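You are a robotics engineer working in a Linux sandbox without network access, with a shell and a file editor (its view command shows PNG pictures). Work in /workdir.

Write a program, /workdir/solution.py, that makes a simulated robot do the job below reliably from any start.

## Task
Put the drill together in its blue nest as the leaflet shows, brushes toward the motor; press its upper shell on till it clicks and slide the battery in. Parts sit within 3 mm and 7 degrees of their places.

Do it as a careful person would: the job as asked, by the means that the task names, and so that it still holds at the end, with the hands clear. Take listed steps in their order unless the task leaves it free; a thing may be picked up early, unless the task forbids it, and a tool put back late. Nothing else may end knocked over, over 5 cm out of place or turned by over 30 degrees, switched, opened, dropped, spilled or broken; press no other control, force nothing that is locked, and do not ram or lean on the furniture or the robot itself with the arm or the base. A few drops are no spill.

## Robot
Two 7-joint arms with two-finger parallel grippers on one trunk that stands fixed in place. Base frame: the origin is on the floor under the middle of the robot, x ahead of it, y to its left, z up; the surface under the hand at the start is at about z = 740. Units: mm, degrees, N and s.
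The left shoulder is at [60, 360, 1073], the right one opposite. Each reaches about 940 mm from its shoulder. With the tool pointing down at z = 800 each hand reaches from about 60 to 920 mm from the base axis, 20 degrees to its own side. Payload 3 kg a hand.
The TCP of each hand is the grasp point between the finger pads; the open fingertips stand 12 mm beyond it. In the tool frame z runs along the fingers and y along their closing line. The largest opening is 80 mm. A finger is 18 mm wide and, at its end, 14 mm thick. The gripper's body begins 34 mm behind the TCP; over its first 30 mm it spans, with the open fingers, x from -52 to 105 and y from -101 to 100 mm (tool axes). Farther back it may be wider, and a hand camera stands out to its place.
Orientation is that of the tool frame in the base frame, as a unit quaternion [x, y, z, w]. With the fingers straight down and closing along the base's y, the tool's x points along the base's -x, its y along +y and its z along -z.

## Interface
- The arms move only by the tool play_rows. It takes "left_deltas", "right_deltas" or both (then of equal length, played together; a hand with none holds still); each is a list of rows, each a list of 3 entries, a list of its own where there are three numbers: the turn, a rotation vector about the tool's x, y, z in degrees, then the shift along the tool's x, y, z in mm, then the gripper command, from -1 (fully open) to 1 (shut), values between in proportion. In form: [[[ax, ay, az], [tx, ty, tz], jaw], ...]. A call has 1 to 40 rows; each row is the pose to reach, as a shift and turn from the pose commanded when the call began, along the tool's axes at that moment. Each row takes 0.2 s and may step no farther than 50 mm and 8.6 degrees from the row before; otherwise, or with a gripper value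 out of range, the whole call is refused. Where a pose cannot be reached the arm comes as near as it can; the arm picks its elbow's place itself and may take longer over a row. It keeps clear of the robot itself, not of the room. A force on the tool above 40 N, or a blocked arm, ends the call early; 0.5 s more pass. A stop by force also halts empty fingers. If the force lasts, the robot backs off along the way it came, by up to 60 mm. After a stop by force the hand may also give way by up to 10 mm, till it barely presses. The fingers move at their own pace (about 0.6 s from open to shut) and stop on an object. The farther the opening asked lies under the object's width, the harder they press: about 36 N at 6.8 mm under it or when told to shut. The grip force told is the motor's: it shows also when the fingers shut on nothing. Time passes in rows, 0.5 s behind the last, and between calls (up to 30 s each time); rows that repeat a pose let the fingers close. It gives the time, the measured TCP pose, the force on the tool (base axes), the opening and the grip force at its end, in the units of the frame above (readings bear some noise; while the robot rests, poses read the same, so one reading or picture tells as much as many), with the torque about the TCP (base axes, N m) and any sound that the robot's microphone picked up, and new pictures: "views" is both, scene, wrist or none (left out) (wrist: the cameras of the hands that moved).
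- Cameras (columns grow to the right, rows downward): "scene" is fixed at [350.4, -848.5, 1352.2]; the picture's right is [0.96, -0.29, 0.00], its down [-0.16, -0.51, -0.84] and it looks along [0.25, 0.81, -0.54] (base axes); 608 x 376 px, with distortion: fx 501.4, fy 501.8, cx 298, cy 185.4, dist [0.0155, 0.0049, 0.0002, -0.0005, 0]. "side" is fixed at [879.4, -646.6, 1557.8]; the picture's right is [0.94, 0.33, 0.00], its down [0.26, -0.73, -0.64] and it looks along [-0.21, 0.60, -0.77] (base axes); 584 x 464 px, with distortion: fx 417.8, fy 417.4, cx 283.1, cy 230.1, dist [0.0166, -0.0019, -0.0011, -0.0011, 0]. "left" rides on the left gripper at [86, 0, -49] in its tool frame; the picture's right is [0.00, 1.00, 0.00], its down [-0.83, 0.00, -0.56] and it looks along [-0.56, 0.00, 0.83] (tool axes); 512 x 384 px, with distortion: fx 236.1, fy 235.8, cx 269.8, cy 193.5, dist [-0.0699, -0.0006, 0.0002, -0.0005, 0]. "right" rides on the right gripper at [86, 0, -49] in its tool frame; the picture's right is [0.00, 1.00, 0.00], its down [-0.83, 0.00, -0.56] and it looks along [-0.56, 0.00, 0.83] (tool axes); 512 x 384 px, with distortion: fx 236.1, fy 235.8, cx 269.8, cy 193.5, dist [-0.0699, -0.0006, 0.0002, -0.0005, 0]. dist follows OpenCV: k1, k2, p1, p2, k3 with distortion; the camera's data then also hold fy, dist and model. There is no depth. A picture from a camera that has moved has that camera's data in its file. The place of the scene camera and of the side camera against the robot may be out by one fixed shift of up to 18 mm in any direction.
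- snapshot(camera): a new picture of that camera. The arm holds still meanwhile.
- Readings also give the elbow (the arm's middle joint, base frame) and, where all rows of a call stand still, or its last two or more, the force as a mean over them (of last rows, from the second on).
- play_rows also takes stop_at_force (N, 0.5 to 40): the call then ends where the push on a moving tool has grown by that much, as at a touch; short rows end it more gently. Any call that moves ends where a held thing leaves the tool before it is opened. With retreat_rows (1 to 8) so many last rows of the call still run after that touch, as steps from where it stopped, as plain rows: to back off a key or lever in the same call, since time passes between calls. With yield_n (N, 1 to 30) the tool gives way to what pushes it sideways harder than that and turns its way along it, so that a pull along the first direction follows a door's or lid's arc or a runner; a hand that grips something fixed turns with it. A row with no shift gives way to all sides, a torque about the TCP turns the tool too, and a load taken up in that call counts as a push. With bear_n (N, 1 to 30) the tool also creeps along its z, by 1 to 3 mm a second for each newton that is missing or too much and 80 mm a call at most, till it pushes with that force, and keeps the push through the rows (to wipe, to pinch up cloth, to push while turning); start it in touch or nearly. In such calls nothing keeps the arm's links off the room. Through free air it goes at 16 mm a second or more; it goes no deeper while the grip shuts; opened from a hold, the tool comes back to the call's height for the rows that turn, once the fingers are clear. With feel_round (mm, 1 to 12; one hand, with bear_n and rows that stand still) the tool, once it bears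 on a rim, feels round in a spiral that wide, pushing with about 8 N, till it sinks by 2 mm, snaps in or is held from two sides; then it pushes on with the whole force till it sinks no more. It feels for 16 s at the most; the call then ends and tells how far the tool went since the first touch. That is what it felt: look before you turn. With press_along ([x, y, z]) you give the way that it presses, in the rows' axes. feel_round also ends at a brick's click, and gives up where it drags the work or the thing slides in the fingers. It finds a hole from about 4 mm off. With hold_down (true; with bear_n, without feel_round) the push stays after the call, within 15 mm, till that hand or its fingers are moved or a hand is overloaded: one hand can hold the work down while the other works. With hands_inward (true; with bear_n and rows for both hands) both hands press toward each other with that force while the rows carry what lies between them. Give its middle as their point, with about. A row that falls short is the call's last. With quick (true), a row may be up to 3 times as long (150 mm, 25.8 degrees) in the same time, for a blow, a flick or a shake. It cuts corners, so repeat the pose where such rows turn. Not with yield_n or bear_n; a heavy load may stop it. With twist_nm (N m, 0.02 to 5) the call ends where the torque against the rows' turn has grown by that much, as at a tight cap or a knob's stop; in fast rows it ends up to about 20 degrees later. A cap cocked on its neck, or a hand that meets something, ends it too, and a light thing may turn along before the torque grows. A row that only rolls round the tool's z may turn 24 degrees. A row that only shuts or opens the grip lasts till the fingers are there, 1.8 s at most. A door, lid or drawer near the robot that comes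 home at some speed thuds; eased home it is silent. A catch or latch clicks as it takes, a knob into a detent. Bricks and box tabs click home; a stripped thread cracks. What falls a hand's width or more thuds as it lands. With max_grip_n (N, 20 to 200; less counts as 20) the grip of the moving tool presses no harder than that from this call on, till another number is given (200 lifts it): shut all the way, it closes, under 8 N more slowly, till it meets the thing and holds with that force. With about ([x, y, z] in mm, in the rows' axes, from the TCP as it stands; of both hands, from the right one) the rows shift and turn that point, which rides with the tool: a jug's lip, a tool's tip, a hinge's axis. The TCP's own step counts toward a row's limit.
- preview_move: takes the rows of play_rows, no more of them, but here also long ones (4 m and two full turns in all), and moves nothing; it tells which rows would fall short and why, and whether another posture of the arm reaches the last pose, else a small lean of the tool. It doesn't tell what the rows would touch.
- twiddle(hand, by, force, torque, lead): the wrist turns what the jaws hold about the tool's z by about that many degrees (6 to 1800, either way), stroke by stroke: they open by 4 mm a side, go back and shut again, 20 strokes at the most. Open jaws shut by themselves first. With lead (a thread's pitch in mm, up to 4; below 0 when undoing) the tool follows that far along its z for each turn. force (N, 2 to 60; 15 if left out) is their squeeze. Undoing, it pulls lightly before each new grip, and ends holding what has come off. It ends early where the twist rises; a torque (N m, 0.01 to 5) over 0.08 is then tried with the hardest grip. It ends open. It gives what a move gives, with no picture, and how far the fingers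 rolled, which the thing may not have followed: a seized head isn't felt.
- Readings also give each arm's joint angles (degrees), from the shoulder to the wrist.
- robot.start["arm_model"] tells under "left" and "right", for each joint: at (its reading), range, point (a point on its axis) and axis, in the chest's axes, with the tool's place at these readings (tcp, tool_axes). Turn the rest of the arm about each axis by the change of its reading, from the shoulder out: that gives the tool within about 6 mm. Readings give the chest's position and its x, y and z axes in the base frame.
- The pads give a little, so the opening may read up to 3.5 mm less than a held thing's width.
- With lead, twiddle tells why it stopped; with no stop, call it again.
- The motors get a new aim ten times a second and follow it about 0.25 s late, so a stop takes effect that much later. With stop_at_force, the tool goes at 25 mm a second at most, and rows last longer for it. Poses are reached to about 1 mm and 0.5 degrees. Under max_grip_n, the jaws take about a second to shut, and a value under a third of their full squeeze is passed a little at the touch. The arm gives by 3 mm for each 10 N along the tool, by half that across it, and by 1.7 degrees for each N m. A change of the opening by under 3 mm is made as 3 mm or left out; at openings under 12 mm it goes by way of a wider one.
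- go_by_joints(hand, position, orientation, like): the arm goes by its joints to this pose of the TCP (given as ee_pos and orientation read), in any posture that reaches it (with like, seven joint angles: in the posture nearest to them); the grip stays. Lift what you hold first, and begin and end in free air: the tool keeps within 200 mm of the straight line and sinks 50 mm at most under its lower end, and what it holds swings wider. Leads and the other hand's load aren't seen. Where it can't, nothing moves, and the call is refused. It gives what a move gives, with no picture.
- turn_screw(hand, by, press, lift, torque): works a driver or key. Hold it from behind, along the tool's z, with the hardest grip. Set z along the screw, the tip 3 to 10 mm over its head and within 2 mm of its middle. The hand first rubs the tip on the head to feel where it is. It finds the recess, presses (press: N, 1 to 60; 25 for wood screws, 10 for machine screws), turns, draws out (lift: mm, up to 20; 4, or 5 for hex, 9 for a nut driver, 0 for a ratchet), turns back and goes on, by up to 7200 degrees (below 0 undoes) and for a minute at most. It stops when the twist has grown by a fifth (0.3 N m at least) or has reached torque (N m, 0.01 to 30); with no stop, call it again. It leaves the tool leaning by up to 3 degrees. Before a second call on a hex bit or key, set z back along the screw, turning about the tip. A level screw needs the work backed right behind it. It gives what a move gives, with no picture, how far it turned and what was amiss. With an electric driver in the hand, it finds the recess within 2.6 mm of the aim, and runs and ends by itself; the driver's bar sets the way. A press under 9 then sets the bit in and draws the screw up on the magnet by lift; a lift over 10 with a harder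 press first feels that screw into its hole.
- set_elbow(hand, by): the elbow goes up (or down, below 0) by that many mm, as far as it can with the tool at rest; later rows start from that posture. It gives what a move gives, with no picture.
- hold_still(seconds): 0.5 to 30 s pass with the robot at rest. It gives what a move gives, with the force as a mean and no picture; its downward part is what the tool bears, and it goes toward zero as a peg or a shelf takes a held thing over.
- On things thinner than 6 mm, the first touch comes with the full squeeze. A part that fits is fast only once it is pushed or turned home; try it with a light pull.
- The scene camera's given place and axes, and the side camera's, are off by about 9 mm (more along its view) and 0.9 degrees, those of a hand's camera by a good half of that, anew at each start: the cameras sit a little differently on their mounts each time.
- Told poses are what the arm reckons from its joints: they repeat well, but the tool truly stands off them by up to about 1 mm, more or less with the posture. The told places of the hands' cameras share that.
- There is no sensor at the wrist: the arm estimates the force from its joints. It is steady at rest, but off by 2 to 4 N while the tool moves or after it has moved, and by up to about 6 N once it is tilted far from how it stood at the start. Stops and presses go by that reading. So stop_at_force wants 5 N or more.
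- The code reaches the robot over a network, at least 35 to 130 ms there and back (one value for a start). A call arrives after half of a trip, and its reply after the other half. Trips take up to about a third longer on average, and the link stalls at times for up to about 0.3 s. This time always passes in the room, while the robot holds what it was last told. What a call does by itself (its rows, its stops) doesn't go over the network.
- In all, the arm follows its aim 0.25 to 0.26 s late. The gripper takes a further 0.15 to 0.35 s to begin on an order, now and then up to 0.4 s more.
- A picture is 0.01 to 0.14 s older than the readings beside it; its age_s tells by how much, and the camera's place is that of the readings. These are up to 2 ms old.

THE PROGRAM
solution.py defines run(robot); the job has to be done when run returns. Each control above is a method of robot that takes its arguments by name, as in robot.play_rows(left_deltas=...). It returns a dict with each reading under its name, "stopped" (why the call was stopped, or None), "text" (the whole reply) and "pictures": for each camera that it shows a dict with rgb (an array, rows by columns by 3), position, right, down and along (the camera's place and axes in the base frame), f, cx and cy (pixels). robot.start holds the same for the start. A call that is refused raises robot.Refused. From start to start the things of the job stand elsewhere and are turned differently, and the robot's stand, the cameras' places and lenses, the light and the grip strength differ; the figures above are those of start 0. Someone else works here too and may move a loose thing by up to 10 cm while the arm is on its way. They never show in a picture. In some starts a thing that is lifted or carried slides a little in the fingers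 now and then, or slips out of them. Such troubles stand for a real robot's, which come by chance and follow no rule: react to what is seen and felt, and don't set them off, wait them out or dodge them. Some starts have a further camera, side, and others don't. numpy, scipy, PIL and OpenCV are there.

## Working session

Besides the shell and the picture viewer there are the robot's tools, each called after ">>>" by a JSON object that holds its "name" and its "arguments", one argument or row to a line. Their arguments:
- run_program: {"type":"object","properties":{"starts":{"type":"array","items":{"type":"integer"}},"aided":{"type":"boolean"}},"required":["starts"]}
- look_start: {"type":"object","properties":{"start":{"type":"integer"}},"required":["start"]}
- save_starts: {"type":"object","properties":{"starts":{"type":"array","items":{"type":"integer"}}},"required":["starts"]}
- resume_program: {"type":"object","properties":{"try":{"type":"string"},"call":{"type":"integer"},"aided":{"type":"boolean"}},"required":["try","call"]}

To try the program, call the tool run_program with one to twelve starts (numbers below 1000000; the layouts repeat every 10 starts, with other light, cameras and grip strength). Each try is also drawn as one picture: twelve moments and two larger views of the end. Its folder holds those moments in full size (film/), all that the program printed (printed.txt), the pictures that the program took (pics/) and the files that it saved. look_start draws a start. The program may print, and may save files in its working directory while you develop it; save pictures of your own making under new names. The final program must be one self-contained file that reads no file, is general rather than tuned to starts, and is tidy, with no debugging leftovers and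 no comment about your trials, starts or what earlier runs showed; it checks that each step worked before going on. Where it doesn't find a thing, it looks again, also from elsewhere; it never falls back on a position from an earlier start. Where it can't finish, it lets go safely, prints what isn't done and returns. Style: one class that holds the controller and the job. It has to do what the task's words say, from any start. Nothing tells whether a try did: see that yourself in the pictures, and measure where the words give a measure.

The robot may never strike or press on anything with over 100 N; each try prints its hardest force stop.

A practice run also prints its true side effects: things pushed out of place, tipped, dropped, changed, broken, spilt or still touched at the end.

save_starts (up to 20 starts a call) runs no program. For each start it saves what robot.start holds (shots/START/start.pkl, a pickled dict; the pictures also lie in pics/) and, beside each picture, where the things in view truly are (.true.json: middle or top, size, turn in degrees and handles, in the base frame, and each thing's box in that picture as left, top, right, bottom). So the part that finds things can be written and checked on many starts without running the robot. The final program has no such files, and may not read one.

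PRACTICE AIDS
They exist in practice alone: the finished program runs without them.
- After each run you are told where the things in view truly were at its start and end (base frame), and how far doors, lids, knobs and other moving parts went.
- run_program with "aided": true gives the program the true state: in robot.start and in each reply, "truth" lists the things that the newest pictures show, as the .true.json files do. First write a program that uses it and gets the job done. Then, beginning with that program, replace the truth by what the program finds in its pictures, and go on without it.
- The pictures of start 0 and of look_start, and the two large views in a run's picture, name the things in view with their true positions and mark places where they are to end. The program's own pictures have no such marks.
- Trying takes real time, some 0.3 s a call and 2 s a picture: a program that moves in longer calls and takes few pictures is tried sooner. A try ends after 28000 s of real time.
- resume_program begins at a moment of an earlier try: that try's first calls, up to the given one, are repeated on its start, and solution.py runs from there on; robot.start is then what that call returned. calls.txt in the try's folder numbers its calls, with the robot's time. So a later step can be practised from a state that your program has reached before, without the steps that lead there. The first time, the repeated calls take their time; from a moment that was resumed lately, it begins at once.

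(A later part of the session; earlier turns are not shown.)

```bash
cd /workdir && cat src/a_geom.py src/b_models.py
```

```text
"""Assemble the cordless drill in its nest.

Every part is a small model of convex solids. The hand cameras find the parts by
fitting these models to their pictures; the same models serve to plan free grips.
Lengths are in mm, angles in degrees, poses are 4 x 4 matrices.
"""
from itertools import islice, product
from types import SimpleNamespace as Record

import cv2
import numpy as np
from scipy.spatial import ConvexHull
from scipy.spatial.transform import Rotation

TABLE = 740.0


# ---------------------------------------------------------------- poses

def pose(position=(0, 0, 0), yaw=0.0, tilt=0.0, roll=0.0):
    frame = np.eye(4)
    frame[:3, :3] = Rotation.from_euler("ZYX", [yaw, tilt, roll], degrees=True).as_matrix()
    frame[:3, 3] = position
    return frame


def nudge(step):
    """The pose of a shift and a rotation vector, given as six numbers."""
    frame = np.eye(4)
    frame[:3, :3] = Rotation.from_rotvec(np.array(step[3:], float), degrees=True).as_matrix()
    frame[:3, 3] = step[:3]
    return frame


def raised(frame, height):
    return pose((0, 0, height)) @ frame


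def pivot(point, **angles):
    """A turn about a point."""
    return pose(point, **angles) @ pose(np.negative(point))


def six(frame):
    return np.r_[frame[:3, 3], Rotation.from_matrix(frame[:3, :3]).as_rotvec(degrees=True)]


def inverse(frame):
    return np.linalg.inv(frame)


def apply(frame, points):
    return np.asarray(points) @ frame[:3, :3].T + frame[:3, 3]


def heading(frame):
    return np.degrees(np.arctan2(frame[1, 0], frame[0, 0]))


def wrap(angle):
    return (angle + 180) % 360 - 180


def length(vectors):
    return np.linalg.norm(vectors, axis=-1)


def unit(vectors):
    return vectors / (length(vectors)[..., None] + 1e-9)


def dot(a, b):
    return (a * b).sum(-1)


# ---------------------------------------------------------------- solids

def span(limits):
    return (-limits, limits) if np.isscalar(limits) else limits


def block(material, x, y, z, bevel=0.0, foot=0.0, corner=0.0):
    """A box with bevelled top and foot edges; with a corner radius they are rounded instead."""
    (x0, x1), (y0, y1), (z0, z1) = sorted(span(x)), sorted(span(y)), z
    arc = np.linspace(0, np.pi / 2, 5 if corner else 2)
    levels = [(z + way * size * (1 - np.sin(a)), size * (1 - np.cos(a)))
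              for z, way, size in ((z0, 1, foot), (z1, -1, bevel)) for a in (arc if size else arc[:1])]
    points = []
    for (height, inset), (cx, sx), (cy, sy) in product(levels, ((x0, -1), (x1, 1)), ((y0, -1), (y1, 1))):
        radius = max(corner - inset, 0)
        for a in arc if corner else arc[:1]:
            points.append([cx - sx * (inset + radius - radius * np.cos(a)),
                           cy - sy * (inset + radius - radius * np.sin(a)), height])
    return material, np.array(points, float)


def drum(material, frame, *profile):
    """A body turned about the x axis of the frame, from (x, radius) pairs."""
    turns = np.arange(24) * np.pi / 12
    points = [[x, r * np.cos(a), r * np.sin(a)] for x, r in profile for a in turns]
    return material, apply(frame, points)


def placed(frame, solids):
    return [(material, apply(frame, points)) for material, points in solids]


def face_samples(triangles, step):
    """Evenly strewn points on triangles, and the triangle of each."""
    areas = length(np.cross(triangles[:, 1] - triangles[:, 0], triangles[:, 2] - triangles[:, 0])) / 2
    count = max(4, int(areas.sum() / step ** 2))
    order = np.arange(count) + 0.5
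    owner = np.searchsorted(np.cumsum(areas), order / count * areas.sum())
    a, b = np.sqrt(order * 0.7548777 % 1), order * 0.5698403 % 1
    shares = np.stack([1 - a, a * (1 - b), a * b], 1)
    return (triangles[owner] * shares[..., None]).sum(1), owner, areas.sum() / count


def shape(solids, step=1.5):
    """Planes, edge samples and face samples of a union of convex solids."""
    planes, spheres, edges, faces = [], [], [], []
    for material, points in solids:
        hull = ConvexHull(points)
        centre = (points.min(0) + points.max(0)) / 2
        spheres.append([*centre, length(points - centre).max()])
        planes.append(np.unique(hull.equations.round(5) + 0.0, axis=0))
        normals = hull.equations[:, :3]
        for i, k in product(range(len(normals)), range(3)):
            j = hull.neighbors[i, k]
            a, b = points[np.delete(hull.simplices[i], k)]
            size = length(b - a)
            if j > i and normals[i] @ normals[j] < 0.9999 and size > 0.4 * step:
                count = max(1, round(size / step))
                edges += [np.r_[a + (b - a) * (n + 0.5) / count, (b - a) / size, normals[i], normals[j], size / count]
                          for n in range(count)]
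        spots, owner, area = face_samples(points[hull.simplices], 1.4 * step)
        faces.append(np.c_[spots, normals[owner], np.full((len(spots), 2), [area, MATERIAL[material]])])
    corners = np.concatenate([points for _, points in solids])
    counts = np.array([len(p) for p in planes])
    body = Record(planes=np.concatenate(planes), count=counts, first=np.cumsum(counts) - counts,
                  spheres=np.array(spheres), solids=[points for _, points in solids],
                  material=np.array([MATERIAL[material] for material, _ in solids]),
                  corners=corners[ConvexHull(corners).vertices], low=corners.min(0), high=corners.max(0),
                  templates={})
    body.middle = (body.low + body.high) / 2
    body.radius = length(corners - body.middle).max()
    edges, faces = np.array(edges), np.concatenate(faces)
    body.edges = edges[clearance(body, edges[:, :3]) > -0.02]
    body.faces = faces[clearance(body, faces[:, :3] + 0.02 * faces[:, 3:6]) > 0]
    body.points = np.r_[body.edges[:, :3], body.faces[:, :3]]
    return body


def clearance(body, points):
    """How far points (in its frame) lie outside a shape, at least; negative inside."""
    heights = points @ body.planes[:, :3].T + body.planes[:, 3]
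    return np.maximum.reduceat(heights, body.first, axis=1).min(1)


def toppled(body, down):
    """The direction, in its frame, that points down once a shape has fallen toward down and lies still."""
    planes = ConvexHull(body.corners).equations
    depths = -(planes[:, :3] @ np.average(body.faces[:, :3], 0, body.faces[:, 6]) + planes[:, 3])
    for _ in range(5):
        down = planes[(planes[:, :3] @ down / depths).argmax(), :3]
    return down


def levelling(down):
    """The least turn that makes a direction point straight down."""
    return Rotation.align_vectors([[0, 0, -1]], [down])[0].as_matrix()


def centred(body, place, turn):
    frame = np.eye(4)
    frame[:3, :3], frame[:3, 3] = turn, place - turn @ body.middle
    return frame


def standing(body, spot, turn):
    """The pose of a shape that rests on a surface with its middle over a spot."""
    frame = centred(body, spot, turn)
    return raised(frame, spot[2] - apply(frame, body.corners)[:, 2].min())


def thing(body, frame):
    return Record(shape=body, pose=frame)


def middle(item):
    return apply(item.pose, item.shape.middle)


def distance(item, others, most):
    """How far a thing stays from others, at least; no more than most is told."""
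    back = inverse(item.pose)
    for other in others:
        if clearance(item.shape, apply(back, middle(other)[None])).item() < other.shape.radius + most:
            most = min(most, clearance(item.shape, apply(back @ other.pose, other.shape.points)).min())
    return most


def cast(scene, eye, targets):
    """First hits of the rays from eye to targets: share of the way, material and normal."""
    rays = targets - eye
    ways = unit(rays)
    share = np.full(len(rays), np.inf)
    material, normal = np.full(len(rays), -1), np.zeros_like(rays)
    for item in scene:
        body, turn = item.shape, item.pose[:3, :3]
        origin = (eye - item.pose[:3, 3]) @ turn
        spheres = body.spheres[:, :3] - origin
        least = np.sqrt(np.maximum(dot(spheres, spheres) - body.spheres[:, 3] ** 2, 0))
        ray, solid = np.nonzero(ways @ (turn @ spheres.T) >= np.where(least > 0, least, -np.inf))
        if not len(ray):
            continue
        counts = body.count[solid]
        first = np.cumsum(counts) - counts
        plane = np.arange(counts.sum()) + np.repeat(body.first[solid] - first, counts)
        slope = np.einsum("ij,ij->i", np.repeat((rays @ turn)[ray], counts, 0), body.planes[plane, :3])
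        meet = -(body.planes[:, :3] @ origin + body.planes[:, 3])[plane] / np.where(slope == 0, 1e-9, slope)
        entries = np.where(slope < 0, meet, -1)
        enter = np.maximum.reduceat(entries, first)
        face = np.maximum.reduceat(plane * (entries == np.repeat(enter, counts)), first)
        hits = np.flatnonzero((enter > 0) & (enter < share[ray])
                              & (enter < np.minimum.reduceat(np.where(slope < 0, 1e9, meet), first)))
        hits = hits[np.argsort(-enter[hits])]
        share[ray[hits]], material[ray[hits]] = enter[hits], body.material[solid[hits]]
        normal[ray[hits]] = body.planes[face[hits], :3] @ turn.T
    return share, material, normal


# ---------------------------------------------------------------- models

# Colour of each material against the table's, and how much darker its upright faces are.
PALETTE = {
    "table": (0.94, 0.94, 0.94, 0.2), "paper": (1.12, 1.12, 1.1, 0.1), "plate": (0.4, 0.5, 0.65, 0.2),
    "rim": (0.62, 0.55, 0.76, 0.6), "floor": (0.3, 0.26, 0.36, 0.2), "purple": (0.74, 0.66, 0.88, 0.35),
    "black": (0.3, 0.3, 0.3, 0.3), "steel": (0.78, 0.78, 0.78, 0.33), "grey": (0.8, 0.8, 0.83, 0.4),
    "white": (1.2, 1.2, 1.2, 0.4), "cream": (1.1, 1.08, 1.02, 0.4), "brown": (0.4, 0.34, 0.27, 0.2),
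    "lens": (1.05, 1.0, 0.75, 0.2), "yellow": (1.1, 0.95, 0.34, 0.4), "brass": (0.8, 0.64, 0.31, 0.25),
    "gold": (0.83, 0.68, 0.37, 0.25), "orange": (1.1, 0.76, 0.33, 0.35), "copper": (0.67, 0.34, 0.14, 0.25),
    "red": (0.95, 0.31, 0.28, 0.4), "green": (0.34, 0.58, 0.39, 0.4), "blue": (0.38, 0.47, 0.78, 0.35),
}
MATERIAL = {name: index for index, name in enumerate(PALETTE)}
COLOURS = np.array(list(PALETTE.values()))

# The shell's frame lies on the table under the middle of the barrel, x toward the filter.
HANDLE = pose((4, 0, 0), 10)
RIM = 30.0
SIDES = (-1, 1)


def wall(x, y, top=RIM):
    return [block("rim", x, y, (9, top))]


def pocket(x, y, a, b, top):
    return [solid for s in SIDES for solid in
            wall((x + s * a, x + s * (a - 1.1)), (y - b, y + b), top)
            + wall((x - a + 1.1, x + a - 1.1), (y + s * b, y + s * (b - 1.1)), top)]


def bend(x, y, first, last):
    return [("rim", np.array([(x + r * np.cos(a), y + r * np.sin(a), z) for r, n in ((7, 5), (4, 2))
                              for a in np.radians(np.linspace(first, last, n)) for z in (12, RIM)]))]


def notched(*stations):
    """Stretches of wall between stations with their heights: full and notched by turns."""
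    return [(pair, 19.2 if i % 2 else RIM) for i, pair in enumerate(zip(stations, stations[1:]))]


def lower_shell():
    barrel = [block("floor", 68, 25, (6, 9))] + wall((67.9, 70.9), 21) + wall((36, 63.9), (-28, -25))
    barrel += pocket(61.8, 0, 5.5, 17.5, 26.6)
    for x, top in notched(-63.9, -50, -32, 63.9):
        barrel += wall(x, (25, 28), top)
    for x, top in notched(-63.9, -59, -43, -19):
        barrel += wall(x, (-28, -25), top)
    handle = [block("floor", 22, (-149, -20), (6, 9.05))]
    for y, top in notched(-30, -32.4, -42.4, -52.4, -64.4, -144.2):
        handle += wall((-25, -22), y, top)
    for y, top in notched(-38, -127.8, -143):
        handle += wall((22, 25), y, top)
    for y, a, b in ((-58.4, 15.5, 15.5), (-81.9, 9, 9), (-97.15, 15.5, 6.76), (-109.85, 15.5, 7)):
        handle += pocket(0, y, a, b, 23.4)
    for s in SIDES:
        barrel += wall((-70.9, -67.9), (16.5 * s, 21 * s)) + pocket(40.9, 15.5 * s, 8.5, 8, 25.4)
        barrel += bend(63.9, 21 * s, 0, 90 * s) + bend(-63.9, 21 * s, 180, 180 - 90 * s)
        for x, y in ((-20.6, 22.85), (-2.6, 20.3), (23.4, 20.3)):
            barrel += wall((x - 1.6, x + 1.6), (y * s, 25 * s), RIM - 0.05)
        handle += bend(18 * s, -144.2, 90 * s - 90, 3 * s - 90)
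    body = shape(barrel + placed(HANDLE, handle), 3)
    body.edges = body.edges[(body.edges[:, [8, 11]].max(1) > 0.9) & (body.edges[:, 2] > 15)]
    return body


def upper_shell():
    vents = [block("black", (x - 1.1, x + 1.1), 11.8, (20, 24.1)) for x in (36, 42, 48, 54)]
    handle = [block("purple", 24.9, (-151, 0), (0, 23.98), 11.3, corner=7),
              block("black", 10.9, (-137.9, -49.4), (20, 24.1), corner=10.8)]
    return [block("purple", 70.8, 27.9, (0, 24), 11.3, corner=7),
            block("black", (-52, -2.1), 9.9, (20, 24.1))] + vents + placed(HANDLE, handle)


def wall_part(material, half, outer):
    """A part whose flanges straddle the shell's wall; its y points out of the shell."""
    return [block(material, half, (-4.35, outer), (0.4, 21), 1.3)] + [
        block(material, half + 2.9, (1.95 * s, 4.3 * s), (0.4, 9.6)) for s in SIDES]


def motor():
    axis = pose((0, 0, 18.1))
    return [drum("steel", axis, (-21.3, 16.8), (-20.3, 17.8), (19.9, 17.8), (20.9, 16.8)),
            drum("black", axis, (-9.1, 17.9), (8.7, 17.9)), drum("steel", axis, (-23.7, 3.7), (-19, 3.7)),
            drum("copper", axis, (19, 14.9), (21, 14.9)), drum("copper", axis, (20, 6.6), (35.3, 6.6)),
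            drum("steel", axis, (36.5, 8.3), (43.8, 8.3))]


def gear_unit():
    axis = pose((0, 0, 20.7))
    return [drum("steel", axis, (13.9, 17.1), (18, 20.6), (59.9, 20.6), (60.9, 19.6)),
            drum("steel", axis, (-5, 16.1), (18, 16.1)), drum("black", axis, (55, 5.5), (61, 5.5)),
            drum("black", axis, (-20.1, 19.1), (-19.1, 20.1), (1, 20.1), (2, 19.1)),
            drum("black", axis, (-25, 15), (-15, 15)),
            drum("black", axis, (-52.8, 15.7), (-49.8, 18.7), (-21.8, 18.7)),
            drum("steel", axis, (-56, 9), (-52.3, 14)), drum("steel", axis, (-62.6, 3), (-55, 4))]


def kind(name, solids, seats, grips, symmetry=360, sides=5, entry=0.0, back=None, lean=0):
    """A sort of part. A grip is (x, y, z of the TCP, closing direction, width, weight against it).

    Sides counts the unlike sides on which it may lie after a fall. The hand brings it from back,
    if given, else from above, to entry over its seat, and leans it inward by lean before letting go.
    """
    body = shape(solids)
    if body.radius > 40:
        body = shape(solids, 3)
    ways = [(1, 0, 0), (0, 1, 0), (-1, 0, 0), (0, -1, 0), (0, 0, 1)][:sides]
    back = back or (0, 0, max(RIM + 5 - seats[0][2, 3] - entry, 14))
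    return Record(name=name, shape=body, seats=seats, grips=grips, symmetry=symmetry, lean=lean,
                  downs=[np.array([0, 0, -1.0])] + [toppled(body, np.array(way, float)) for way in ways],
                  entry=pose((0, 0, entry)), back=np.array(back, float))


def kinds():
    """The parts in the leaflet's order; seats are poses in the shell's frame."""
    upright = pose(tilt=-90)
    return [
        kind("brush holder",
             [block("brass", 6, 5.5, (0, 24), 0.6, 1), block("black", 2.8, (0, 7.7), (8.3, 15.9)),
              block("black", 2.9, (-0.9, 5.1), (20, 24.1))],
             [pose((40.9, 15.5 * s, 18), 90 + 90 * s) for s in SIDES],
             [(0, 0, 25.5, 0, 12, 0), (0, 0, 28.5, 90, 11, 3)]),
        kind("dust filter",
             [block("cream", 3.5, 15, (0, 26), 0.8, 1)]
             + [block("brown", 3.55, (y - 1.85, y + 1.85), (4.2, 21.8)) for y in range(-10, 11, 5)],
             [pose((61.8, 0, 17))], [(0, 0, 26, 90, 30, 0), (0, 0, 29.5, 0, 7, 2)], 180, 2),
        kind("reversing lever", wall_part("yellow", 4.45, 11.3),
             [HANDLE @ pose((-23.5, -37.4, 19.2), 90)],
             [(0, 3.5, 23.8, 0, 9, 0), (0, 3.5, 23.8, 90, 15.6, 1)], lean=5),
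        kind("work light",
             wall_part("white", 7.5, 6.4) + [drum("lens", pose((0, 0, 12), 90), (5, 4.5), (6.9, 4.5))],
             [pose((-51, -26.5, 19.2), 180)], [(0, 1, 23.8, 90, 11, 0), (0, 1, 23.8, 0, 15, 1)]),
        kind("speed slide",
             wall_part("red", 8.5, 6.4) + [block("red", (x - 0.5, x + 0.5), (5, 7), (6, 18)) for x in (-4, 0, 4)],
             [pose((-41, 26.5, 19.2))], [(0, 1, 23.8, 90, 11, 0), (0, 1, 23.8, 0, 17, 1)]),
        kind("belt clip", wall_part("steel", 7, 7.4) + [block("steel", (-29.8, 6.8), (5.6, 7.5), (7.2, 19.6))],
             [HANDLE @ pose((23.5, -135.4, 19.2), -90)],
             [(0, 1.5, 23.8, 90, 12, 0), (0, -4.5, 23.8, 0, 14, 3)], lean=5),
        kind("motor", motor(), [pose((11, 0, 11.9))], [(0, 0, 27, 90, 36, 0), (10, 0, 21, 0, 67.5, 3)],
             sides=1, entry=3.7),
        kind("gear unit", gear_unit(), [pose((-75.3, 0, 9.3))], [(-10, 0, 23.2, 90, 40, 0), (-35, 0, 23.2, 90, 37.4, 3)],
             sides=0),
        kind("terminal block",
             [block("grey", 13, 4.5, (0, 30), 1, 1)]
             + [block("gold", (4.55 * s, 9.45 * s), 4.6, (12.2, 30.05)) for s in SIDES],
             [HANDLE @ pose((0, -109.85, 14.4))], [(0, 0, 29, 90, 9, 0), (0, 0, 29, 0, 26, 1)], 180, 2),
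        kind("control board",
             [block("green", 13, 4.2, (0, 32), 0.7, 1)]
             + [block(material, (2.65 * s, 9.35 * s), 4.35, z) for s in SIDES
                for material, z in (("black", (13, 24.6)), ("steel", (24.6, 29.3)))],
             [HANDLE @ pose((0, -97.15, 14))], [(0, 3.5, 29, 0, 26, 0), (0, 0, 29, 90, 8.6, 1)], 180, 2),
        kind("capacitor",
             [drum("blue", upright, (0, 6.45), (29.4, 6.45), (30, 5.85)),
              drum("steel", upright, (28, 5.15), (30.1, 5.15))],
             [HANDLE @ pose((0, -81.9, 14.4))], [(0, 1.5, 29, 0, 13, 0)], 15, 1),
        kind("trigger switch",
             [block("black", 12.95, 12.95, (0, 32), 0.6, 1.2), block("orange", (-28, -12), 5.55, (10.7, 21.5)),
              block("orange", (-36.9, -27), 12.9, (8.1, 24.9))],
             [HANDLE @ pose((0, -58.4, 14))], [(0, 0, 37.6, 0, 26, 1), (0, 0, 30, 90, 26, 0)]),
        kind("upper shell", upper_shell(), [pose((0, 0, RIM))],
             [(*apply(HANDLE, (0, -85, 14.5)), 10, 50, 0), (-36, 0, 14.5, 90, 56, 3)], sides=0),
        kind("battery",
             [block("orange", 24.8, (-35.1, 0), (0, 48), 5, 5, 5.1), block("black", 16.9, (-2, 31.5), (9.2, 39.1)),
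              block("black", 16.8, (-27.5, -7.9), (45, 48.1))]
             + [block("gold", (3.85 * s, 10.1 * s), (18.4, 27.7), (35, 39.2)) for s in SIDES],
             [HANDLE @ pose((0, -151.5, 6))], [(0, -17.5, 32, 0, 50, 0)], entry=0.6, back=(0, -35, 0)),
    ]


def nest_plate():
    """The blue plate with its label and chuck rest, in the shell's frame."""
    return shape([block("plate", (-143.6, 86.4), (-189.5, 43.5), (0, 6)),
                  block("paper", (-126.9, -42.9), (-148, -123.8), (5, 6.5)),
                  block("paper", (-125.7, -111.7), 12, (5, 11))], 5)


def nest_sketch():
    """Plate and shell as they look from afar."""
    return shape([block("plate", (-143.6, 86.4), (-189.5, 43.5), (0, 6)), block("rim", 70.8, 27.9, (6, RIM))]
                 + placed(HANDLE, [block("rim", 24.9, (-151, 0), (6, RIM - 0.05))]), 5)


def leaflet():
    """A tent card; its x runs from the foot of the printed face to the back."""
    return shape([("paper", np.array([(x, 212 * s, z) for s in SIDES
                                      for x, z in ((0, 0), (0, 7), (185, 268), (195, 0))], float))], 6)


CARD_FACE = pose((0, 0, 7), tilt=-56)


def hand_parts():
    """In the tool's frame: the gripper's body with its camera, and the finger on the side of +y."""
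    body = [("white", np.array([(a * x, b * 101, z) for x, z in ((21, -34), (33, -64), (33, -115))
                                for a in SIDES for b in SIDES], float)),
            block("black", (-54, 0), 20, (-88, -43)), block("black", (0, 80), 12, (-88, -56)),
            block("black", (72, 109), 20, (-88, -44)), block("white", 46, 92, (-165, -110)),
            block("white", 70, 70, (-290, -165))]
    knuckle = np.array([(9 * s, y, z) for s in SIDES for y, z in
                        ((0, 0), (14, 0), (0, -36), (27, -22), (27, -36))], float)
    return shape(body, 8), shape([block("black", 9, (0, 14), (-6, 11.5)), ("white", knuckle)], 3)
```

```bash
cd /workdir && cat src/c_vision.py src/d_search.py; cat dev/wrap.py dev/t20.py dev/lay.py
```

```text
# ---------------------------------------------------------------- pictures

def table_colour(rgb, guess):
    """The colour of the table in a picture, or the guess if little of it shows."""
    spots = rgb[:2 * len(rgb) // 3:4, ::4].reshape(-1, 3) + 1.0
    tint, usual = np.log(spots[:, ::2] / spots[:, 1:2]), np.log(guess[::2] / guess[1])
    for radius in (0.15, 0.08, 0.05):
        plain = (length(tint - usual) < radius) & (spots[:, 1] > 70)
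        if plain.mean() < 0.25:
            return guess
        usual = np.median(tint[plain], axis=0)
    return np.percentile(spots[plain, 1], 70) * np.exp([usual[0], 0, usual[1]])


def camera_pose(picture):
    axes = Rotation.from_matrix(np.array([picture["right"], picture["down"], picture["along"]]).T)
    return nudge(np.r_[picture["position"], axes.as_rotvec(degrees=True)])


def straighten(picture, white):
    """A picture without lens distortion, coloured against white, with its valid pixels."""
    rows, columns = picture["rgb"].shape[:2]
    lens = np.array([[picture["f"], 0, picture["cx"]], [0, picture.get("fy", picture["f"]), picture["cy"]], [0, 0, 1]])
    wide = lens + [[0, 0, 40], [0, 0, 24], [0, 0, 0]]
    source, _ = cv2.initUndistortRectifyMap(lens, np.array(picture.get("dist", np.zeros(5)), float), None, wide,
                                            (columns + 80, rows + 24), cv2.CV_32FC2)
    image = cv2.remap((picture["rgb"] / white).astype(np.float32), source, None, cv2.INTER_CUBIC, None,
                      cv2.BORDER_REPLICATE)
    valid = np.pad(((source > 3) & (source < (columns - 4, rows - 4))).all(2)[1:-1, 1:-1], 1)
    return Record(image=np.maximum(image, 0), valid=valid, focal=wide[[0, 1], [0, 1]], centre=wide[:2, 2])


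def project(view, points):
    local = (points - view.pose[:3, 3]) @ view.pose[:3, :3]
    return local[..., :2] / np.maximum(local[..., 2:], 1e-3) * view.focal + view.centre


def rays(view, pixels):
    return np.c_[(pixels - view.centre) / view.focal, np.ones(len(pixels))] @ view.pose[:3, :3].T


def sample(image, pixels):
    """Interpolated picture values at a two-dimensional array of pixels."""
    return cv2.remap(image, pixels.astype(np.float32), None, cv2.INTER_LINEAR, borderMode=cv2.BORDER_REPLICATE)


def flat_index(view, pixels):
    """Index of the nearest pixel; what lies outside falls on the invalid border."""
    rows, columns = view.valid.shape
    return (np.clip(pixels[..., 1] + 0.5, 0, rows - 1).astype(np.int32) * columns
            + np.clip(pixels[..., 0] + 0.5, 0, columns - 1).astype(np.int32))


def in_frame(view, pixels):
    return view.valid.ravel()[flat_index(view, pixels)]


def shaded(material, normal):
    return COLOURS[material, :3] * (1 - COLOURS[material, 3:4] * (1 - normal[:, 2:]))


def outline(item, eye, scene, crease=0.5):
    """The edge samples of a thing that show from eye, with the colour step expected across each."""
    edges = item.shape.edges
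    towards = apply(inverse(item.pose), eye) - edges[:, :3]
    one, two = dot(towards, edges[:, 6:9]) > 0, dot(towards, edges[:, 9:12]) > 0
    edges = edges[(one != two) | (one & (dot(edges[:, 6:9], edges[:, 9:12]) < crease))]
    points, along = apply(item.pose, edges[:, :3]), edges[:, 3:6] @ item.pose[:3, :3].T
    depth = length(points - eye)
    shows = cast(scene, eye, points)[0] > 1 - 0.3 / depth
    points, along, depth, size = points[shows], along[shows], depth[shows], edges[shows, 12]
    across = unit(np.cross(points - eye, along))
    (share_a, material_a, normal_a), (share_b, material_b, normal_b) = (
        cast(scene, eye, points + side * across) for side in (0.35, -0.35))
    alike = material_a == material_b
    flush = alike & (dot(normal_a, normal_b) > crease) & (
        abs(np.minimum(share_a, 9) - np.minimum(share_b, 9)) * depth < 2.5)
    step = shaded(material_a, normal_a) - shaded(material_b, normal_b)
    step[(material_a < 0) | (material_b < 0) | (length(step) < 0.45)] = 0
    size = size * length(np.cross(unit(points - eye), along))
    return Record(points=points[~flush], across=across[~flush], step=unit(step[~flush]), size=size[~flush])


def profiles(item, view, scene, reach):
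    """Edge strength along the normal of each shown edge sample, in half pixels out to reach."""
    edge = outline(item, view.pose[:3, 3], scene)
    pixels = project(view, edge.points)
    keep = in_frame(view, pixels)
    if not keep.any():
        return None
    points, pixels, step = edge.points[keep], pixels[keep], edge.step[keep]
    slopes = np.stack([project(view, points + 0.1 * axis) - pixels for axis in np.eye(3)], -1) * 10
    along = np.cross(edge.across[keep], unit(points - view.pose[:3, 3]))
    tangent = unit(dot(slopes, along[:, None]))
    normal = tangent[:, ::-1] * [1, -1]
    normal *= np.sign(dot(normal, dot(slopes, edge.across[keep][:, None])))[:, None]
    offsets = np.arange(-reach - 1, reach + 1.1, 0.5)
    line = pixels[:, None] + offsets[:, None] * normal[:, None]
    colours = sum(sample(view.image, line + k * tangent[:, None]) for k in (-1, 0, 1)) / 3
    change = (colours[:, 2:] - colours[:, :-2]) / (colours[:, 2:] + colours[:, :-2] + 0.5).mean(2, keepdims=True)
    strength = np.where(step.any(1)[:, None], np.maximum(dot(change, step[:, None]), 0), length(change))
    gradient = (slopes * normal[..., None]).sum(1)
    return Record(points=points, gradient=gradient, strength=strength, offsets=offsets[1:-1],
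                  size=edge.size[keep] * length(gradient))


def peaks(profile):
    """Offset in pixels of the best edge on each profile, and how much it is to be trusted."""
    strength, offsets = profile.strength, profile.offsets
    before, here, after = strength[:, :-2], strength[:, 1:-1], strength[:, 2:]
    merit = here * ((here >= before) & (here > after)) * np.exp(-0.5 * (offsets[1:-1] / offsets[-2]) ** 2)
    rows, best = np.arange(len(merit)), merit.argmax(1)
    a, b, c = before[rows, best], here[rows, best], after[rows, best]
    offset = offsets[1:-1][best] + 0.25 * np.clip((c - a) / np.maximum(2 * b - a - c, 1e-9), -1, 1)
    trust = np.clip((merit.max(1) - 0.02) / 0.08, 0, 1)
    return offset, trust * np.minimum(profile.size, 3) / 3


def levers(profile, frame):
    """Pixel shift of each edge sample for each of the six small motions of a frame."""
    gradient = profile.gradient @ frame[:3, :3]
    return np.c_[gradient, np.radians(np.cross(apply(inverse(frame), profile.points), gradient))]


def solve(rows, offsets, trust, stiffness, strain, scale):
    """Robust least squares step under a prior, and its covariance."""
    step = np.zeros(rows.shape[1])
    for widen in (3, 2, 1, 1, 1):
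        weight = trust / (1 + ((offsets - rows @ step) / (scale * widen)) ** 2) / 0.5 ** 2
        normal = (rows.T * weight) @ rows + np.diag(stiffness)
        step = np.linalg.solve(normal, rows.T @ (weight * offsets) - stiffness * strain)
    return step, np.linalg.inv(normal)


def refine(item, views, scene, freedom, reaches=(4, 2.5, 1.5, 1.5)):
    """Fit a thing's pose to the edges in views; freedom is the prior's spread along its own axes.

    Returns the share of its outline that lies on picture edges, and the pose's spread.
    """
    start, stiffness = item.pose, 1 / np.maximum(freedom, 1e-3) ** 2
    support, spread = 0.0, np.array(freedom, float)
    for reach in reaches:
        found = [profiles(item, view, [item] + scene + view.near, reach) for view in views]
        found = [profile for profile in found if profile]
        if not found:
            break
        rows = np.concatenate([levers(profile, item.pose) for profile in found])
        offsets, trust = np.concatenate([peaks(profile) for profile in found], axis=1)
        step, covariance = solve(rows, offsets, trust, stiffness, six(inverse(start) @ item.pose), reach / 4)
        item.pose = item.pose @ nudge(step)
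        whole = sum(np.minimum(profile.size, 3).sum() / 3 for profile in found)
        support = trust @ (abs(offsets - rows @ step) < 0.8) / whole
        spread = np.sqrt(np.diag(covariance))
    return support, spread


def calibrate(views, camera, nest, scene):
    """Fit a camera's pose on its tool together with the poses of shell and plate; returns the first."""
    shell, plate = nest
    start, stiffness = camera, 1 / np.array([5, 5, 5, 1, 1, 1, 5, 5, 0.01, 0.01, 0.01, 0.5,
                                             0.3, 0.3, 0.01, 0.01, 0.01, 0.1]) ** 2
    for reach in (10, 7, 5, 3, 2, 1.5):
        rows, edges = [], []
        for view, item in product(views, nest):
            view.pose = view.tool @ camera
            profile = profiles(item, view, nest + scene + view.near, reach)
            if profile:
                own = levers(profile, item.pose)
                rows.append(np.c_[-levers(profile, view.pose), own, own * (item is plate)])
                edges.append(peaks(profile))
        strain = np.r_[six(inverse(start) @ camera), np.zeros(6), six(inverse(shell.pose) @ plate.pose)]
        step, _ = solve(np.concatenate(rows), *np.concatenate(edges, 1), stiffness, strain, reach / 4)
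        camera = camera @ nudge(step[:6])
        shell.pose, plate.pose = shell.pose @ nudge(step[6:12]), plate.pose @ nudge(step[6:12] + step[12:])
    for view in views:
        view.pose = view.tool @ camera
    return camera

# ---------------------------------------------------------------- searching

EDGE, RING = -1, -2


def tints(colours):
    """Red and blue against green, and brightness, all as logarithms."""
    logs = np.log(colours + 0.08)
    return np.stack([logs[..., 0] - logs[..., 1], logs[..., 2] - logs[..., 1], logs.mean(-1)], -1)


def likeness(features, material):
    """How usual tints are for a material: its hue is steady, its depth and brightness less so."""
    usual = tints(COLOURS[material, :3] * (1 - COLOURS[material, 3] / 2))
    depth, hue = length(usual[:2]), np.arctan2(usual[1], usual[0])
    spread = np.array([0.035 + 0.28 * depth, 0.03 + 0.03 * depth, 0.38 if material else 0.2])
    scaled = (features - usual.astype(np.float32)) @ (pose(yaw=np.degrees(hue))[:3, :3] / spread).astype(np.float32)
    return np.exp(-0.5 * dot(scaled, scaled)) / spread.prod()


def cover(view, items):
    """The pixels that the things hide."""
    mask = np.zeros(view.valid.shape, np.uint8)
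    for item in items:
        for points in item.shape.solids:
            pixels = np.clip(project(view, apply(item.pose, points)), -5000, 5000)
            cv2.fillConvexPoly(mask, cv2.convexHull(pixels.astype(np.int32)), 1)
    return cv2.dilate(mask, np.ones((5, 5), np.uint8)) > 0


def evidence(view, hidden):
    """Maps of a picture for searching, leaving out what the hidden things cover.

    An edge is a complex number whose angle is twice that of its normal.
    """
    smooth = cv2.GaussianBlur(view.image, None, 0.6)
    features = tints(smooth)
    level = cv2.medianBlur(np.clip(features[::4, ::4, 2] * 100 + 150, 100, 180).astype(np.uint8), 15)
    features[..., 2] -= cv2.resize((level.astype(np.float32) - 150) / 100, view.valid.shape[::-1])
    dx, dy = (cv2.Sobel(np.log(smooth + 0.25), cv2.CV_32F, a, 1 - a, scale=1 / 8) for a in (1, 0))
    doubled = ((dx + 1j * dy) ** 2).sum(2)
    size = np.sqrt(abs(doubled))
    strength = np.clip((size - 0.012) / (1.4 * cv2.blur(size, (7, 7)) + 0.015), 0, 1)
    table = likeness(features, MATERIAL["table"])
    return Record(view=view, features=features, table=table, odds={}, blurred={},
                  ground=0.85 * table + 0.05 * likeness(features, MATERIAL["plate"]) + 0.2,
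                  edges=doubled / (size ** 2 + 1e-9) * strength,
                  busy=cv2.blur(np.maximum(strength, table < 1), (9, 9)),
                  free=view.valid & ~cover(view, hidden + view.near))


def odds(maps, material):
    """For each pixel, the log odds of a material against the background."""
    if material not in maps.odds:
        chance = 0.9 * likeness(maps.features, material) + 0.03 * maps.table + 0.2
        maps.odds[material] = (np.log(chance / maps.ground) / 5).astype(np.float16).ravel()
    return maps.odds[material]


def blurred(maps, blur):
    if blur not in maps.blurred:
        edges = maps.edges * maps.free
        real, imaginary = (cv2.GaussianBlur(part.copy(), None, blur) for part in (edges.real, edges.imag))
        maps.blurred[blur] = ((real + 1j * imaginary) * np.hypot(1, blur)).astype(np.complex64).ravel()
    return maps.blurred[blur]


def spaced(rows, count, weight):
    """So many of the rows, spread by their weights (column 6), which then sum to weight."""
    chosen = rows[np.searchsorted(np.cumsum(rows[:, 6]), (np.arange(count) + 0.5) / count * rows[:, 6].sum())]
    chosen[:, 6] = weight / count
    return chosen


def template(body, towards):
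    """Samples of a shape seen from a direction in its frame: edges, faces and a ring about it.

    Rows hold point, edge direction, weight and material (or EDGE or RING).
    """
    key = tuple(np.round(5 * unit(towards)))
    if key not in body.templates:
        way = unit(np.array(key))
        item, eye = thing(body, np.eye(4)), body.middle + way * (150 + 2 * body.radius)
        edge = outline(item, eye, [item], 0.8)
        lines = np.c_[edge.points, np.cross(edge.across, way), edge.size, np.full(len(edge.size), EDGE)]
        faces = body.faces[body.faces[:, 3:6] @ way > 0.1]
        faces = faces[::1 + len(faces) // 300]
        faces = faces[cast([item], eye, faces[:, :3])[0] > 0.9999]
        faces[:, 6] *= faces[:, 3:6] @ way
        side = unit(np.cross(way, [0.3, 0.2, 0.1]))
        outward = np.array([side * np.cos(a) + np.cross(way, side) * np.sin(a) for a in np.arange(16) * np.pi / 8])
        ring = body.corners[(outward @ body.corners.T).argmax(1)] + 9 * outward
        body.templates[key] = np.concatenate([spaced(lines, 80, 0.7), spaced(faces, 48, 0.3),
                                              np.c_[ring, outward, np.full((16, 2), [0.5 / 16, RING])]])
    return body.templates[key]


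def scores(maps, body, centres, turns, blur=0.5):
    """How well a shape fits a picture, for each place of its middle and each turn."""
    view = maps.view
    eye, axes = view.pose[:3, 3], view.pose[:3, :3]
    stride = 2 if blur > 1 else 1
    rows = np.array([template(body, (eye - centres.mean(0)) @ turn)[::stride] for turn in turns])
    to_camera = turns.transpose(0, 2, 1) @ axes
    local = (((centres - eye) @ axes).astype(np.float32)[:, None, None]
             + ((rows[..., :3] - body.middle) @ to_camera).astype(np.float32))
    index = flat_index(view, local[..., :2] / np.maximum(local[..., 2:], 1) * view.focal + view.centre)
    mean, along = local.mean(0), rows[..., 3:6] @ to_camera
    tangent = unit(along[..., :2] * mean[..., 2:] - mean[..., :2] * along[..., 2:])
    values = np.empty(index.shape, np.float32)
    for material in np.unique(rows[..., 7]).astype(int):
        mine = rows[..., 7] == material
        if material == EDGE:
            values[:, mine] = -(blurred(maps, blur)[index[:, mine]] * (tangent[mine] @ [1, -1j]) ** 2).real
        elif material == RING:
            values[:, mine] = -maps.busy.ravel()[index[:, mine]]
        else:
            values[:, mine] = odds(maps, material)[index[:, mine]]
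    return stride * dot(values * maps.free.ravel()[index], rows[..., 6])


def best_maps(atlas, point, count=3):
    """The pictures that show a point best."""
    around = point + 10 * np.r_[np.eye(3), -np.eye(3), np.zeros((3, 3))]
    shown = [maps.free.ravel()[flat_index(maps.view, project(maps.view, around))].mean() for maps in atlas]
    order = np.argsort([length(maps.view.pose[:3, 3] - point) + 300 * (1 - share) for maps, share in zip(atlas, shown)])
    return [atlas[i] for i in order if shown[i] > 0.4][:count]


def grid(centre, reach, pitch):
    """Points on a level grid about a centre."""
    x, y = (np.arange(-(r // pitch), r // pitch + 1) * pitch for r in np.broadcast_to(reach, 2))
    return centre + np.stack(np.broadcast_arrays(x[:, None], y, 0.0), -1).reshape(-1, 3)


def yawed(turn, angles):
    return np.array([pose(yaw=angle)[:3, :3] @ turn for angle in angles])


def candidates(body, atlas, centres, turns, pitch, count):
    """The best few (place, turn) pairs of a coarse search."""
    seen = busy = 0
    for maps in atlas:
        index = flat_index(maps.view, project(maps.view, centres))
        seen = seen + maps.free.ravel()[index]
        busy = busy + maps.free.ravel()[index] * (maps.busy.ravel()[index] > 0.1)
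    centres = centres[(busy > 0) & (busy >= 0.6 * seen)]
    tiles, found = np.unique(centres // (10 * pitch), axis=0, return_inverse=True)[1].ravel(), []
    for tile in set(tiles):
        places = centres[tiles == tile]
        chosen = best_maps(atlas, places.mean(0))
        total = sum(scores(maps, body, places, turns,
                           1.5 if length(places[0] - maps.view.pose[:3, 3]) > 45 * pitch else 3) for maps in chosen)
        if chosen:
            total /= max(len(chosen), min(len(atlas), 2))
            found += [(total[i, j], places[i], turns[j]) for i, j in zip(*np.nonzero(total > 0.7 * total.max()))]
    best = []
    for _, place, turn in sorted(found, key=lambda entry: -entry[0]):
        rivals = [other for spot, other in best if length(place - spot) < max(3 * pitch, body.radius)]
        if len(rivals) < 3 and all(np.trace(turn.T @ other) < 2.4 for other in rivals):
            best.append((place, turn))
        if len(best) == count:
            break
    return best


def polish(body, atlas, place, turn, scene, pitch=4.0, sweep=15.0):
    """Search finely near a guess and fit the edges; the thing with its score, or None."""
    chosen = best_maps(atlas, place)
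    if not chosen:
        return None
    for reach, angle, blur in ((1.5 * pitch, sweep, 1.0), (0.5 * pitch, sweep / 3, 0.5)):
        places, turns = grid(place, reach, reach / 3.01), yawed(turn, np.linspace(-angle, angle, 7))
        total = sum(scores(maps, body, places, turns, blur) for maps in chosen)
        i, j = np.unravel_index(total.argmax(), total.shape)
        place, turn = places[i], turns[j]
    item, up = thing(body, centred(body, place, turn)), abs(turn[2])
    refine(item, [maps.view for maps in chosen], scene, np.r_[2 - 1.7 * up, 5 * up], (2.5, 1.5))
    item.score = sum(scores(maps, body, middle(item)[None], item.pose[None, :3, :3]).item()
                     for maps in chosen) / max(len(chosen), min(len(atlas), 2))
    return item


def identify(body, atlas, centres, turns, scene, pitch, count=8):
    """The best match of a shape among places of its middle and turns, or None."""
    items = [polish(body, atlas, place, turn, scene, pitch)
             for place, turn in candidates(body, atlas, centres, turns, pitch, count)]
    return max(filter(None, items), key=lambda item: item.score, default=None)


def card_scores(atlas, feet, yaw):
    """How well a card's white margin stands out against what lies beyond, for places of its foot."""
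    pairs = [[(2.5, y, 0), (-4, y, 0)] for y in range(-200, 201, 20)]
    pairs += [[(x, 207 * s, 0), (x, 214 * s, 0)] for x in range(5, 80, 8) for s in SIDES]
    points, total = feet[:, None, None] + apply(pose(yaw=yaw) @ CARD_FACE, pairs), 0
    for maps in atlas:
        index = flat_index(maps.view, project(maps.view, points))
        margin, beyond = np.moveaxis(maps.features[..., 2].ravel()[index], 2, 0)
        total += (np.clip(5 * (margin - beyond), -1, 1) * (margin > -0.15) * maps.free.ravel()[index].all(2)).mean(1)
    return total


def find_card(atlas, foot, reach):
    """The pose of a tent card with the middle of its foot within reach of a guess, or None."""
    yaw = 0
    for area, sweep in (((100, 0), 12), ((6, reach), 0), ((6, 6), 3)):
        feet, yaws = grid(foot, area, 2), yaw + np.arange(-sweep, sweep + 1)
        total = np.array([card_scores(atlas, feet, angle) for angle in yaws])
        i, j = np.unravel_index(total.argmax(), total.shape)
        yaw, foot = yaws[i], feet[j]
    return pose(foot, yaw) if total.max() > 0.5 else None

# ================================================================ development only
import pickle, time, os, sys, traceback
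np.set_printoptions(suppress=True, linewidth=200, precision=1)
DEV = Record(calls=0, tiles=[], t0=time.time(), quiet=False, pics=0, offline=False, time=0, truth={})
def _f(v, n=1): return '[' + ' '.join(('%.' + str(n) + 'f') % x for x in np.ravel(v)) + ']'
def _rgb(v): return np.clip(v.image[:, :, ::-1] * 150, 0, 255).astype(np.uint8)
def _overlay(it, v, scene, text, n=200, dots=True):
    c = middle(it); half = max(it.shape.radius * 1.15, 26)
    d = unit(c - v.pose[:3, 3]); r = unit(np.cross(v.pose[:3, 1], d)); dn = np.cross(d, r); g = np.mgrid[-1:1:n * 1j, -1:1:n * 1j] * half
    im = cv2.remap(_rgb(v), project(v, c + g[1][..., None] * r + g[0][..., None] * dn).astype(np.float32), None, cv2.INTER_CUBIC)
    if dots:
        e = outline(it, v.pose[:3, 3], [it] + scene + v.near); q = e.points - v.pose[:3, 3]; q = q / (q @ d)[:, None] * length(c - v.pose[:3, 3])
        for a, b in zip(q @ r, q @ dn): cv2.circle(im, (int((a / half + 1) * (n - 1) * 2), int((b / half + 1) * (n - 1) * 2)), 2, (0, 255, 0), -1, cv2.LINE_AA, 2)
    cv2.putText(im, text, (2, 12), 0, .4, (0, 0, 255), 1)
    return im
def _tile(it, views, job, text):
    for v in views:
        cv2.imwrite('tile_%03d_%03d.jpg' % (DEV.calls, DEV.pics), _overlay(it, v, [o for o in job.around(it) if o.shape is not it.shape], '%d %s' % (DEV.calls, text))); DEV.pics += 1
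def trace(what, *a):
    p = lambda *x: print('#%d' % DEV.calls, *x, flush=True)
    if what == 'play':
        hand, options, miss, r = a; n = hand.name
        extra = r['text'] if DEV.text else ''
        sound = ['HEARD ' + str(r['heard'])] if r.get('heard') else []
        p('  .', n[0], _f(r[n + '_ee_pos']), 'miss', _f(miss), 'F', _f(r[n + '_ft_force']), 'gap', r[n + '_finger_gap'], r[n + '_grasp_force'], options or '', (r['stopped'] or '').split('; the commanded')[0].replace('the force on the tool changed by as much as was asked', 'touch'), *sound, *[k + ': ' + str(r[k])[:150] for k in r if 'reach' in k or 'short' in k])
    elif what == 'calib':
        hand, job, views, shift = a
        p('calib', hand.name, 'shift', np.round(shift, 1), _f(six(hand.camera @ inverse(hand.mount))), 'nest', _f(job.shell.pose[:3, 3]), '%.2f' % heading(job.shell.pose), 'cpu %.0f' % time.process_time())
    elif what == 'found':
        part, it, down = a
        p('found', part.kind.name, _f(down), it and (_f(middle(it), 0), round(heading(it.pose)), round(it.score, 2)))
    elif what == 'recognise':
        part, found, newest = a
        p('  recognise', part.kind.name, [it and round(it.score, 2) for it in found], 'newest', newest and round(newest, 2))
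    elif what == 'fit':
        tag, it, views, fit, job, delta = a
        p('  fit', tag, 'support %.2f' % fit[0], 'spread', _f(fit[1], 2), 'delta', _f(delta, 2))
        if tag != 'shell' and len(views) < 3: _tile(it, views, job, tag)
    elif what == 'plan':
        plan, job = a
        p('PLAN', plan.part.kind.name, plan.hand.name, 'cost %.0f' % plan.cost, 'at', _f(job.stance(plan.hand, plan.start @ plan.reach), 0), 'w %.0f %.0f %.0f' % (plan.grip.width, plan.gap, plan.release), '' if plan.final else 'to ' + _f(job.stance(plan.hand, plan.goal @ plan.grip.tool), 0), 'cpu %.0f t %.0f' % (time.process_time(), DEV.time))
    elif what == 'checkpoint':
        job = a[0]; robot, job.robot = job.robot, None
        for it in job.parts: it.shape.templates.clear()
        for h in job.hands: h.__dict__.pop('first_view', None)
        pickle.dump((DEV.calls, job.__dict__), open('state_%03d.pkl' % DEV.calls, 'wb')); job.robot = robot
    else:
        p(what, *[_f(x, 2) if isinstance(x, np.ndarray) else x for x in a])
DEV.text = False
class Logged:
    def __init__(self, robot):
        self.robot, self.start, self.Refused = robot, robot.start, robot.Refused
        self.file = open('log.pkl', 'wb'); self.keep('start', {}, robot.start)
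    def keep(self, name, args, reply):
        reply = dict(reply)
        reply['pictures'] = {k: dict(v, rgb=cv2.imencode('.png', v['rgb'])[1]) for k, v in (reply.get('pictures') or {}).items()}
        pickle.dump((DEV.calls, name, args, reply), self.file); self.file.flush()
    def __getattr__(self, name):
        def call(**args):
            DEV.calls += 1
            reply = getattr(self.robot, name)(**args); DEV.time = reply.get('time', DEV.time)
            for t in reply.get('truth') or []: DEV.truth[t['name'] + str(int(t['centre'][0] > 700) * ('brush' in t['name']))] = (DEV.calls, t)
            self.keep(name, args, reply); return reply
        return call
def truths(*names):
    for k, (n, t) in DEV.truth.items():
        if not names or any(x in k for x in names): print('#%d truth' % n, k, t['centre'], 'yaw', t['yaw'], 'tilt', t['tilt'], t['foot_top_z'])
def run(robot):
    if not RESUME: job = DrillJob(Logged(robot))
    else:
        job = DrillJob.__new__(DrillJob); job.robot = Logged(robot)
        DEV.calls, state = pickle.load(open(RESUME, 'rb')); state.pop('robot'); job.__dict__.update(state)
        for it, fresh in zip(job.parts, [Record(kind=k, seat=s) for k in kinds() for s in k.seats]): it.kind, it.shape, it.seat = fresh.kind, fresh.kind.shape, fresh.seat
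    real, sys.stdout = sys.stdout, open('trace.txt', 'w')
    try: experiment(job) if 'experiment' in globals() else job.run()
    finally: sys.stdout.flush(); sys.stdout = real
    print(*[l for l in open('trace.txt') if l.startswith(('Setback', 'Not done', 'The drill'))][-8:], sep='', end='')
    print('cpu %.0f real %.0f robot %.0f calls %d' % (time.process_time(), time.time() - DEV.t0, DEV.time, DEV.calls))
# plans for all layouts from the true poses
exec(open('dev/lay.py').read().split("if __name__")[0])
for s in map(int,sys.argv[1:]):
    job=mk(s); job.in_reach=lambda plan:True; out=[]; t0=time.time()
    for p in job.parts: p.lost=False
    for p in job.parts:
        txt=p.kind.name[:5]+':'
        for k in range(4):
            try: pl=job.choose_plan(p)
            except RuntimeError: txt+='NONE'; break
            st=job.stance(pl.hand,pl.start@pl.reach); tw=six(inverse(pl.grip.tool)@pl.reach)[3:]
            txt+=('' if pl.part is p else '['+pl.part.kind.name[:4]+']')+f"{pl.hand.name[0]}{pl.cost:.0f}"+(f"w{pl.grip.weight}" if pl.grip.weight else '')
            if pl.final: break
            txt+=f"(t{st[4]:.0f} r{st[5]:.0f} x{length(tw):.0f})>"; pl.part.pose=pl.goal
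        p.pose=job.shell.pose@p.seat; p.home=True; out.append(txt)
    print(s,'%.0fs'%(time.time()-t0),*out,flush=True)
exec(open('dev/lib.py').read()); exec(open('src/e_job.py').read()); trace=lambda *a:None
def mk(s):
    vs,parts,nest,leaf=data8(s); job=DrillJob(Record(start=pickle.load(open(f'shots/{s}/start.pkl','rb'))))
    job.shell.pose=job.plate.pose=nest[0].pose; n=nest[0].pose[:3,3]
    job.cards=[thing(LEAF,pose((leaf['centre'][0],leaf['centre'][1],740),leaf['yaw']+90)@pose((-96.5,0,0))),thing(LEAF,pose(n+[146,-548,0]))]
    for p in job.parts:
        q=[q for q in parts if q.kind.name==p.kind.name][0]; parts=[r for r in parts if r is not q]; p.pose=q.pose
    return job
if __name__=='__main__':
  ims=[]
  for s in range(10):
    job=mk(s); im=np.full((400,330,3),255,np.uint8); P=lambda p:np.int32(np.c_[(p[:,0]-360)*.45,(380-p[:,1])*.45]*8)
    for it in job.things():
        for pts in it.shape.solids: cv2.polylines(im,[cv2.convexHull(P(apply(it.pose,pts)))],True,(0,0,0) if not hasattr(it,'kind') else (0,0,200),1,cv2.LINE_AA,3)
        if hasattr(it,'kind'): cv2.putText(im,it.kind.name[:3],tuple(P(middle(it)[None])[0]//8+[5,-3]),0,.35,(200,0,0))
    cv2.putText(im,str(s),(5,20),0,.7,(0,0,0),2); ims.append(im)
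  sheet(ims,5)
```

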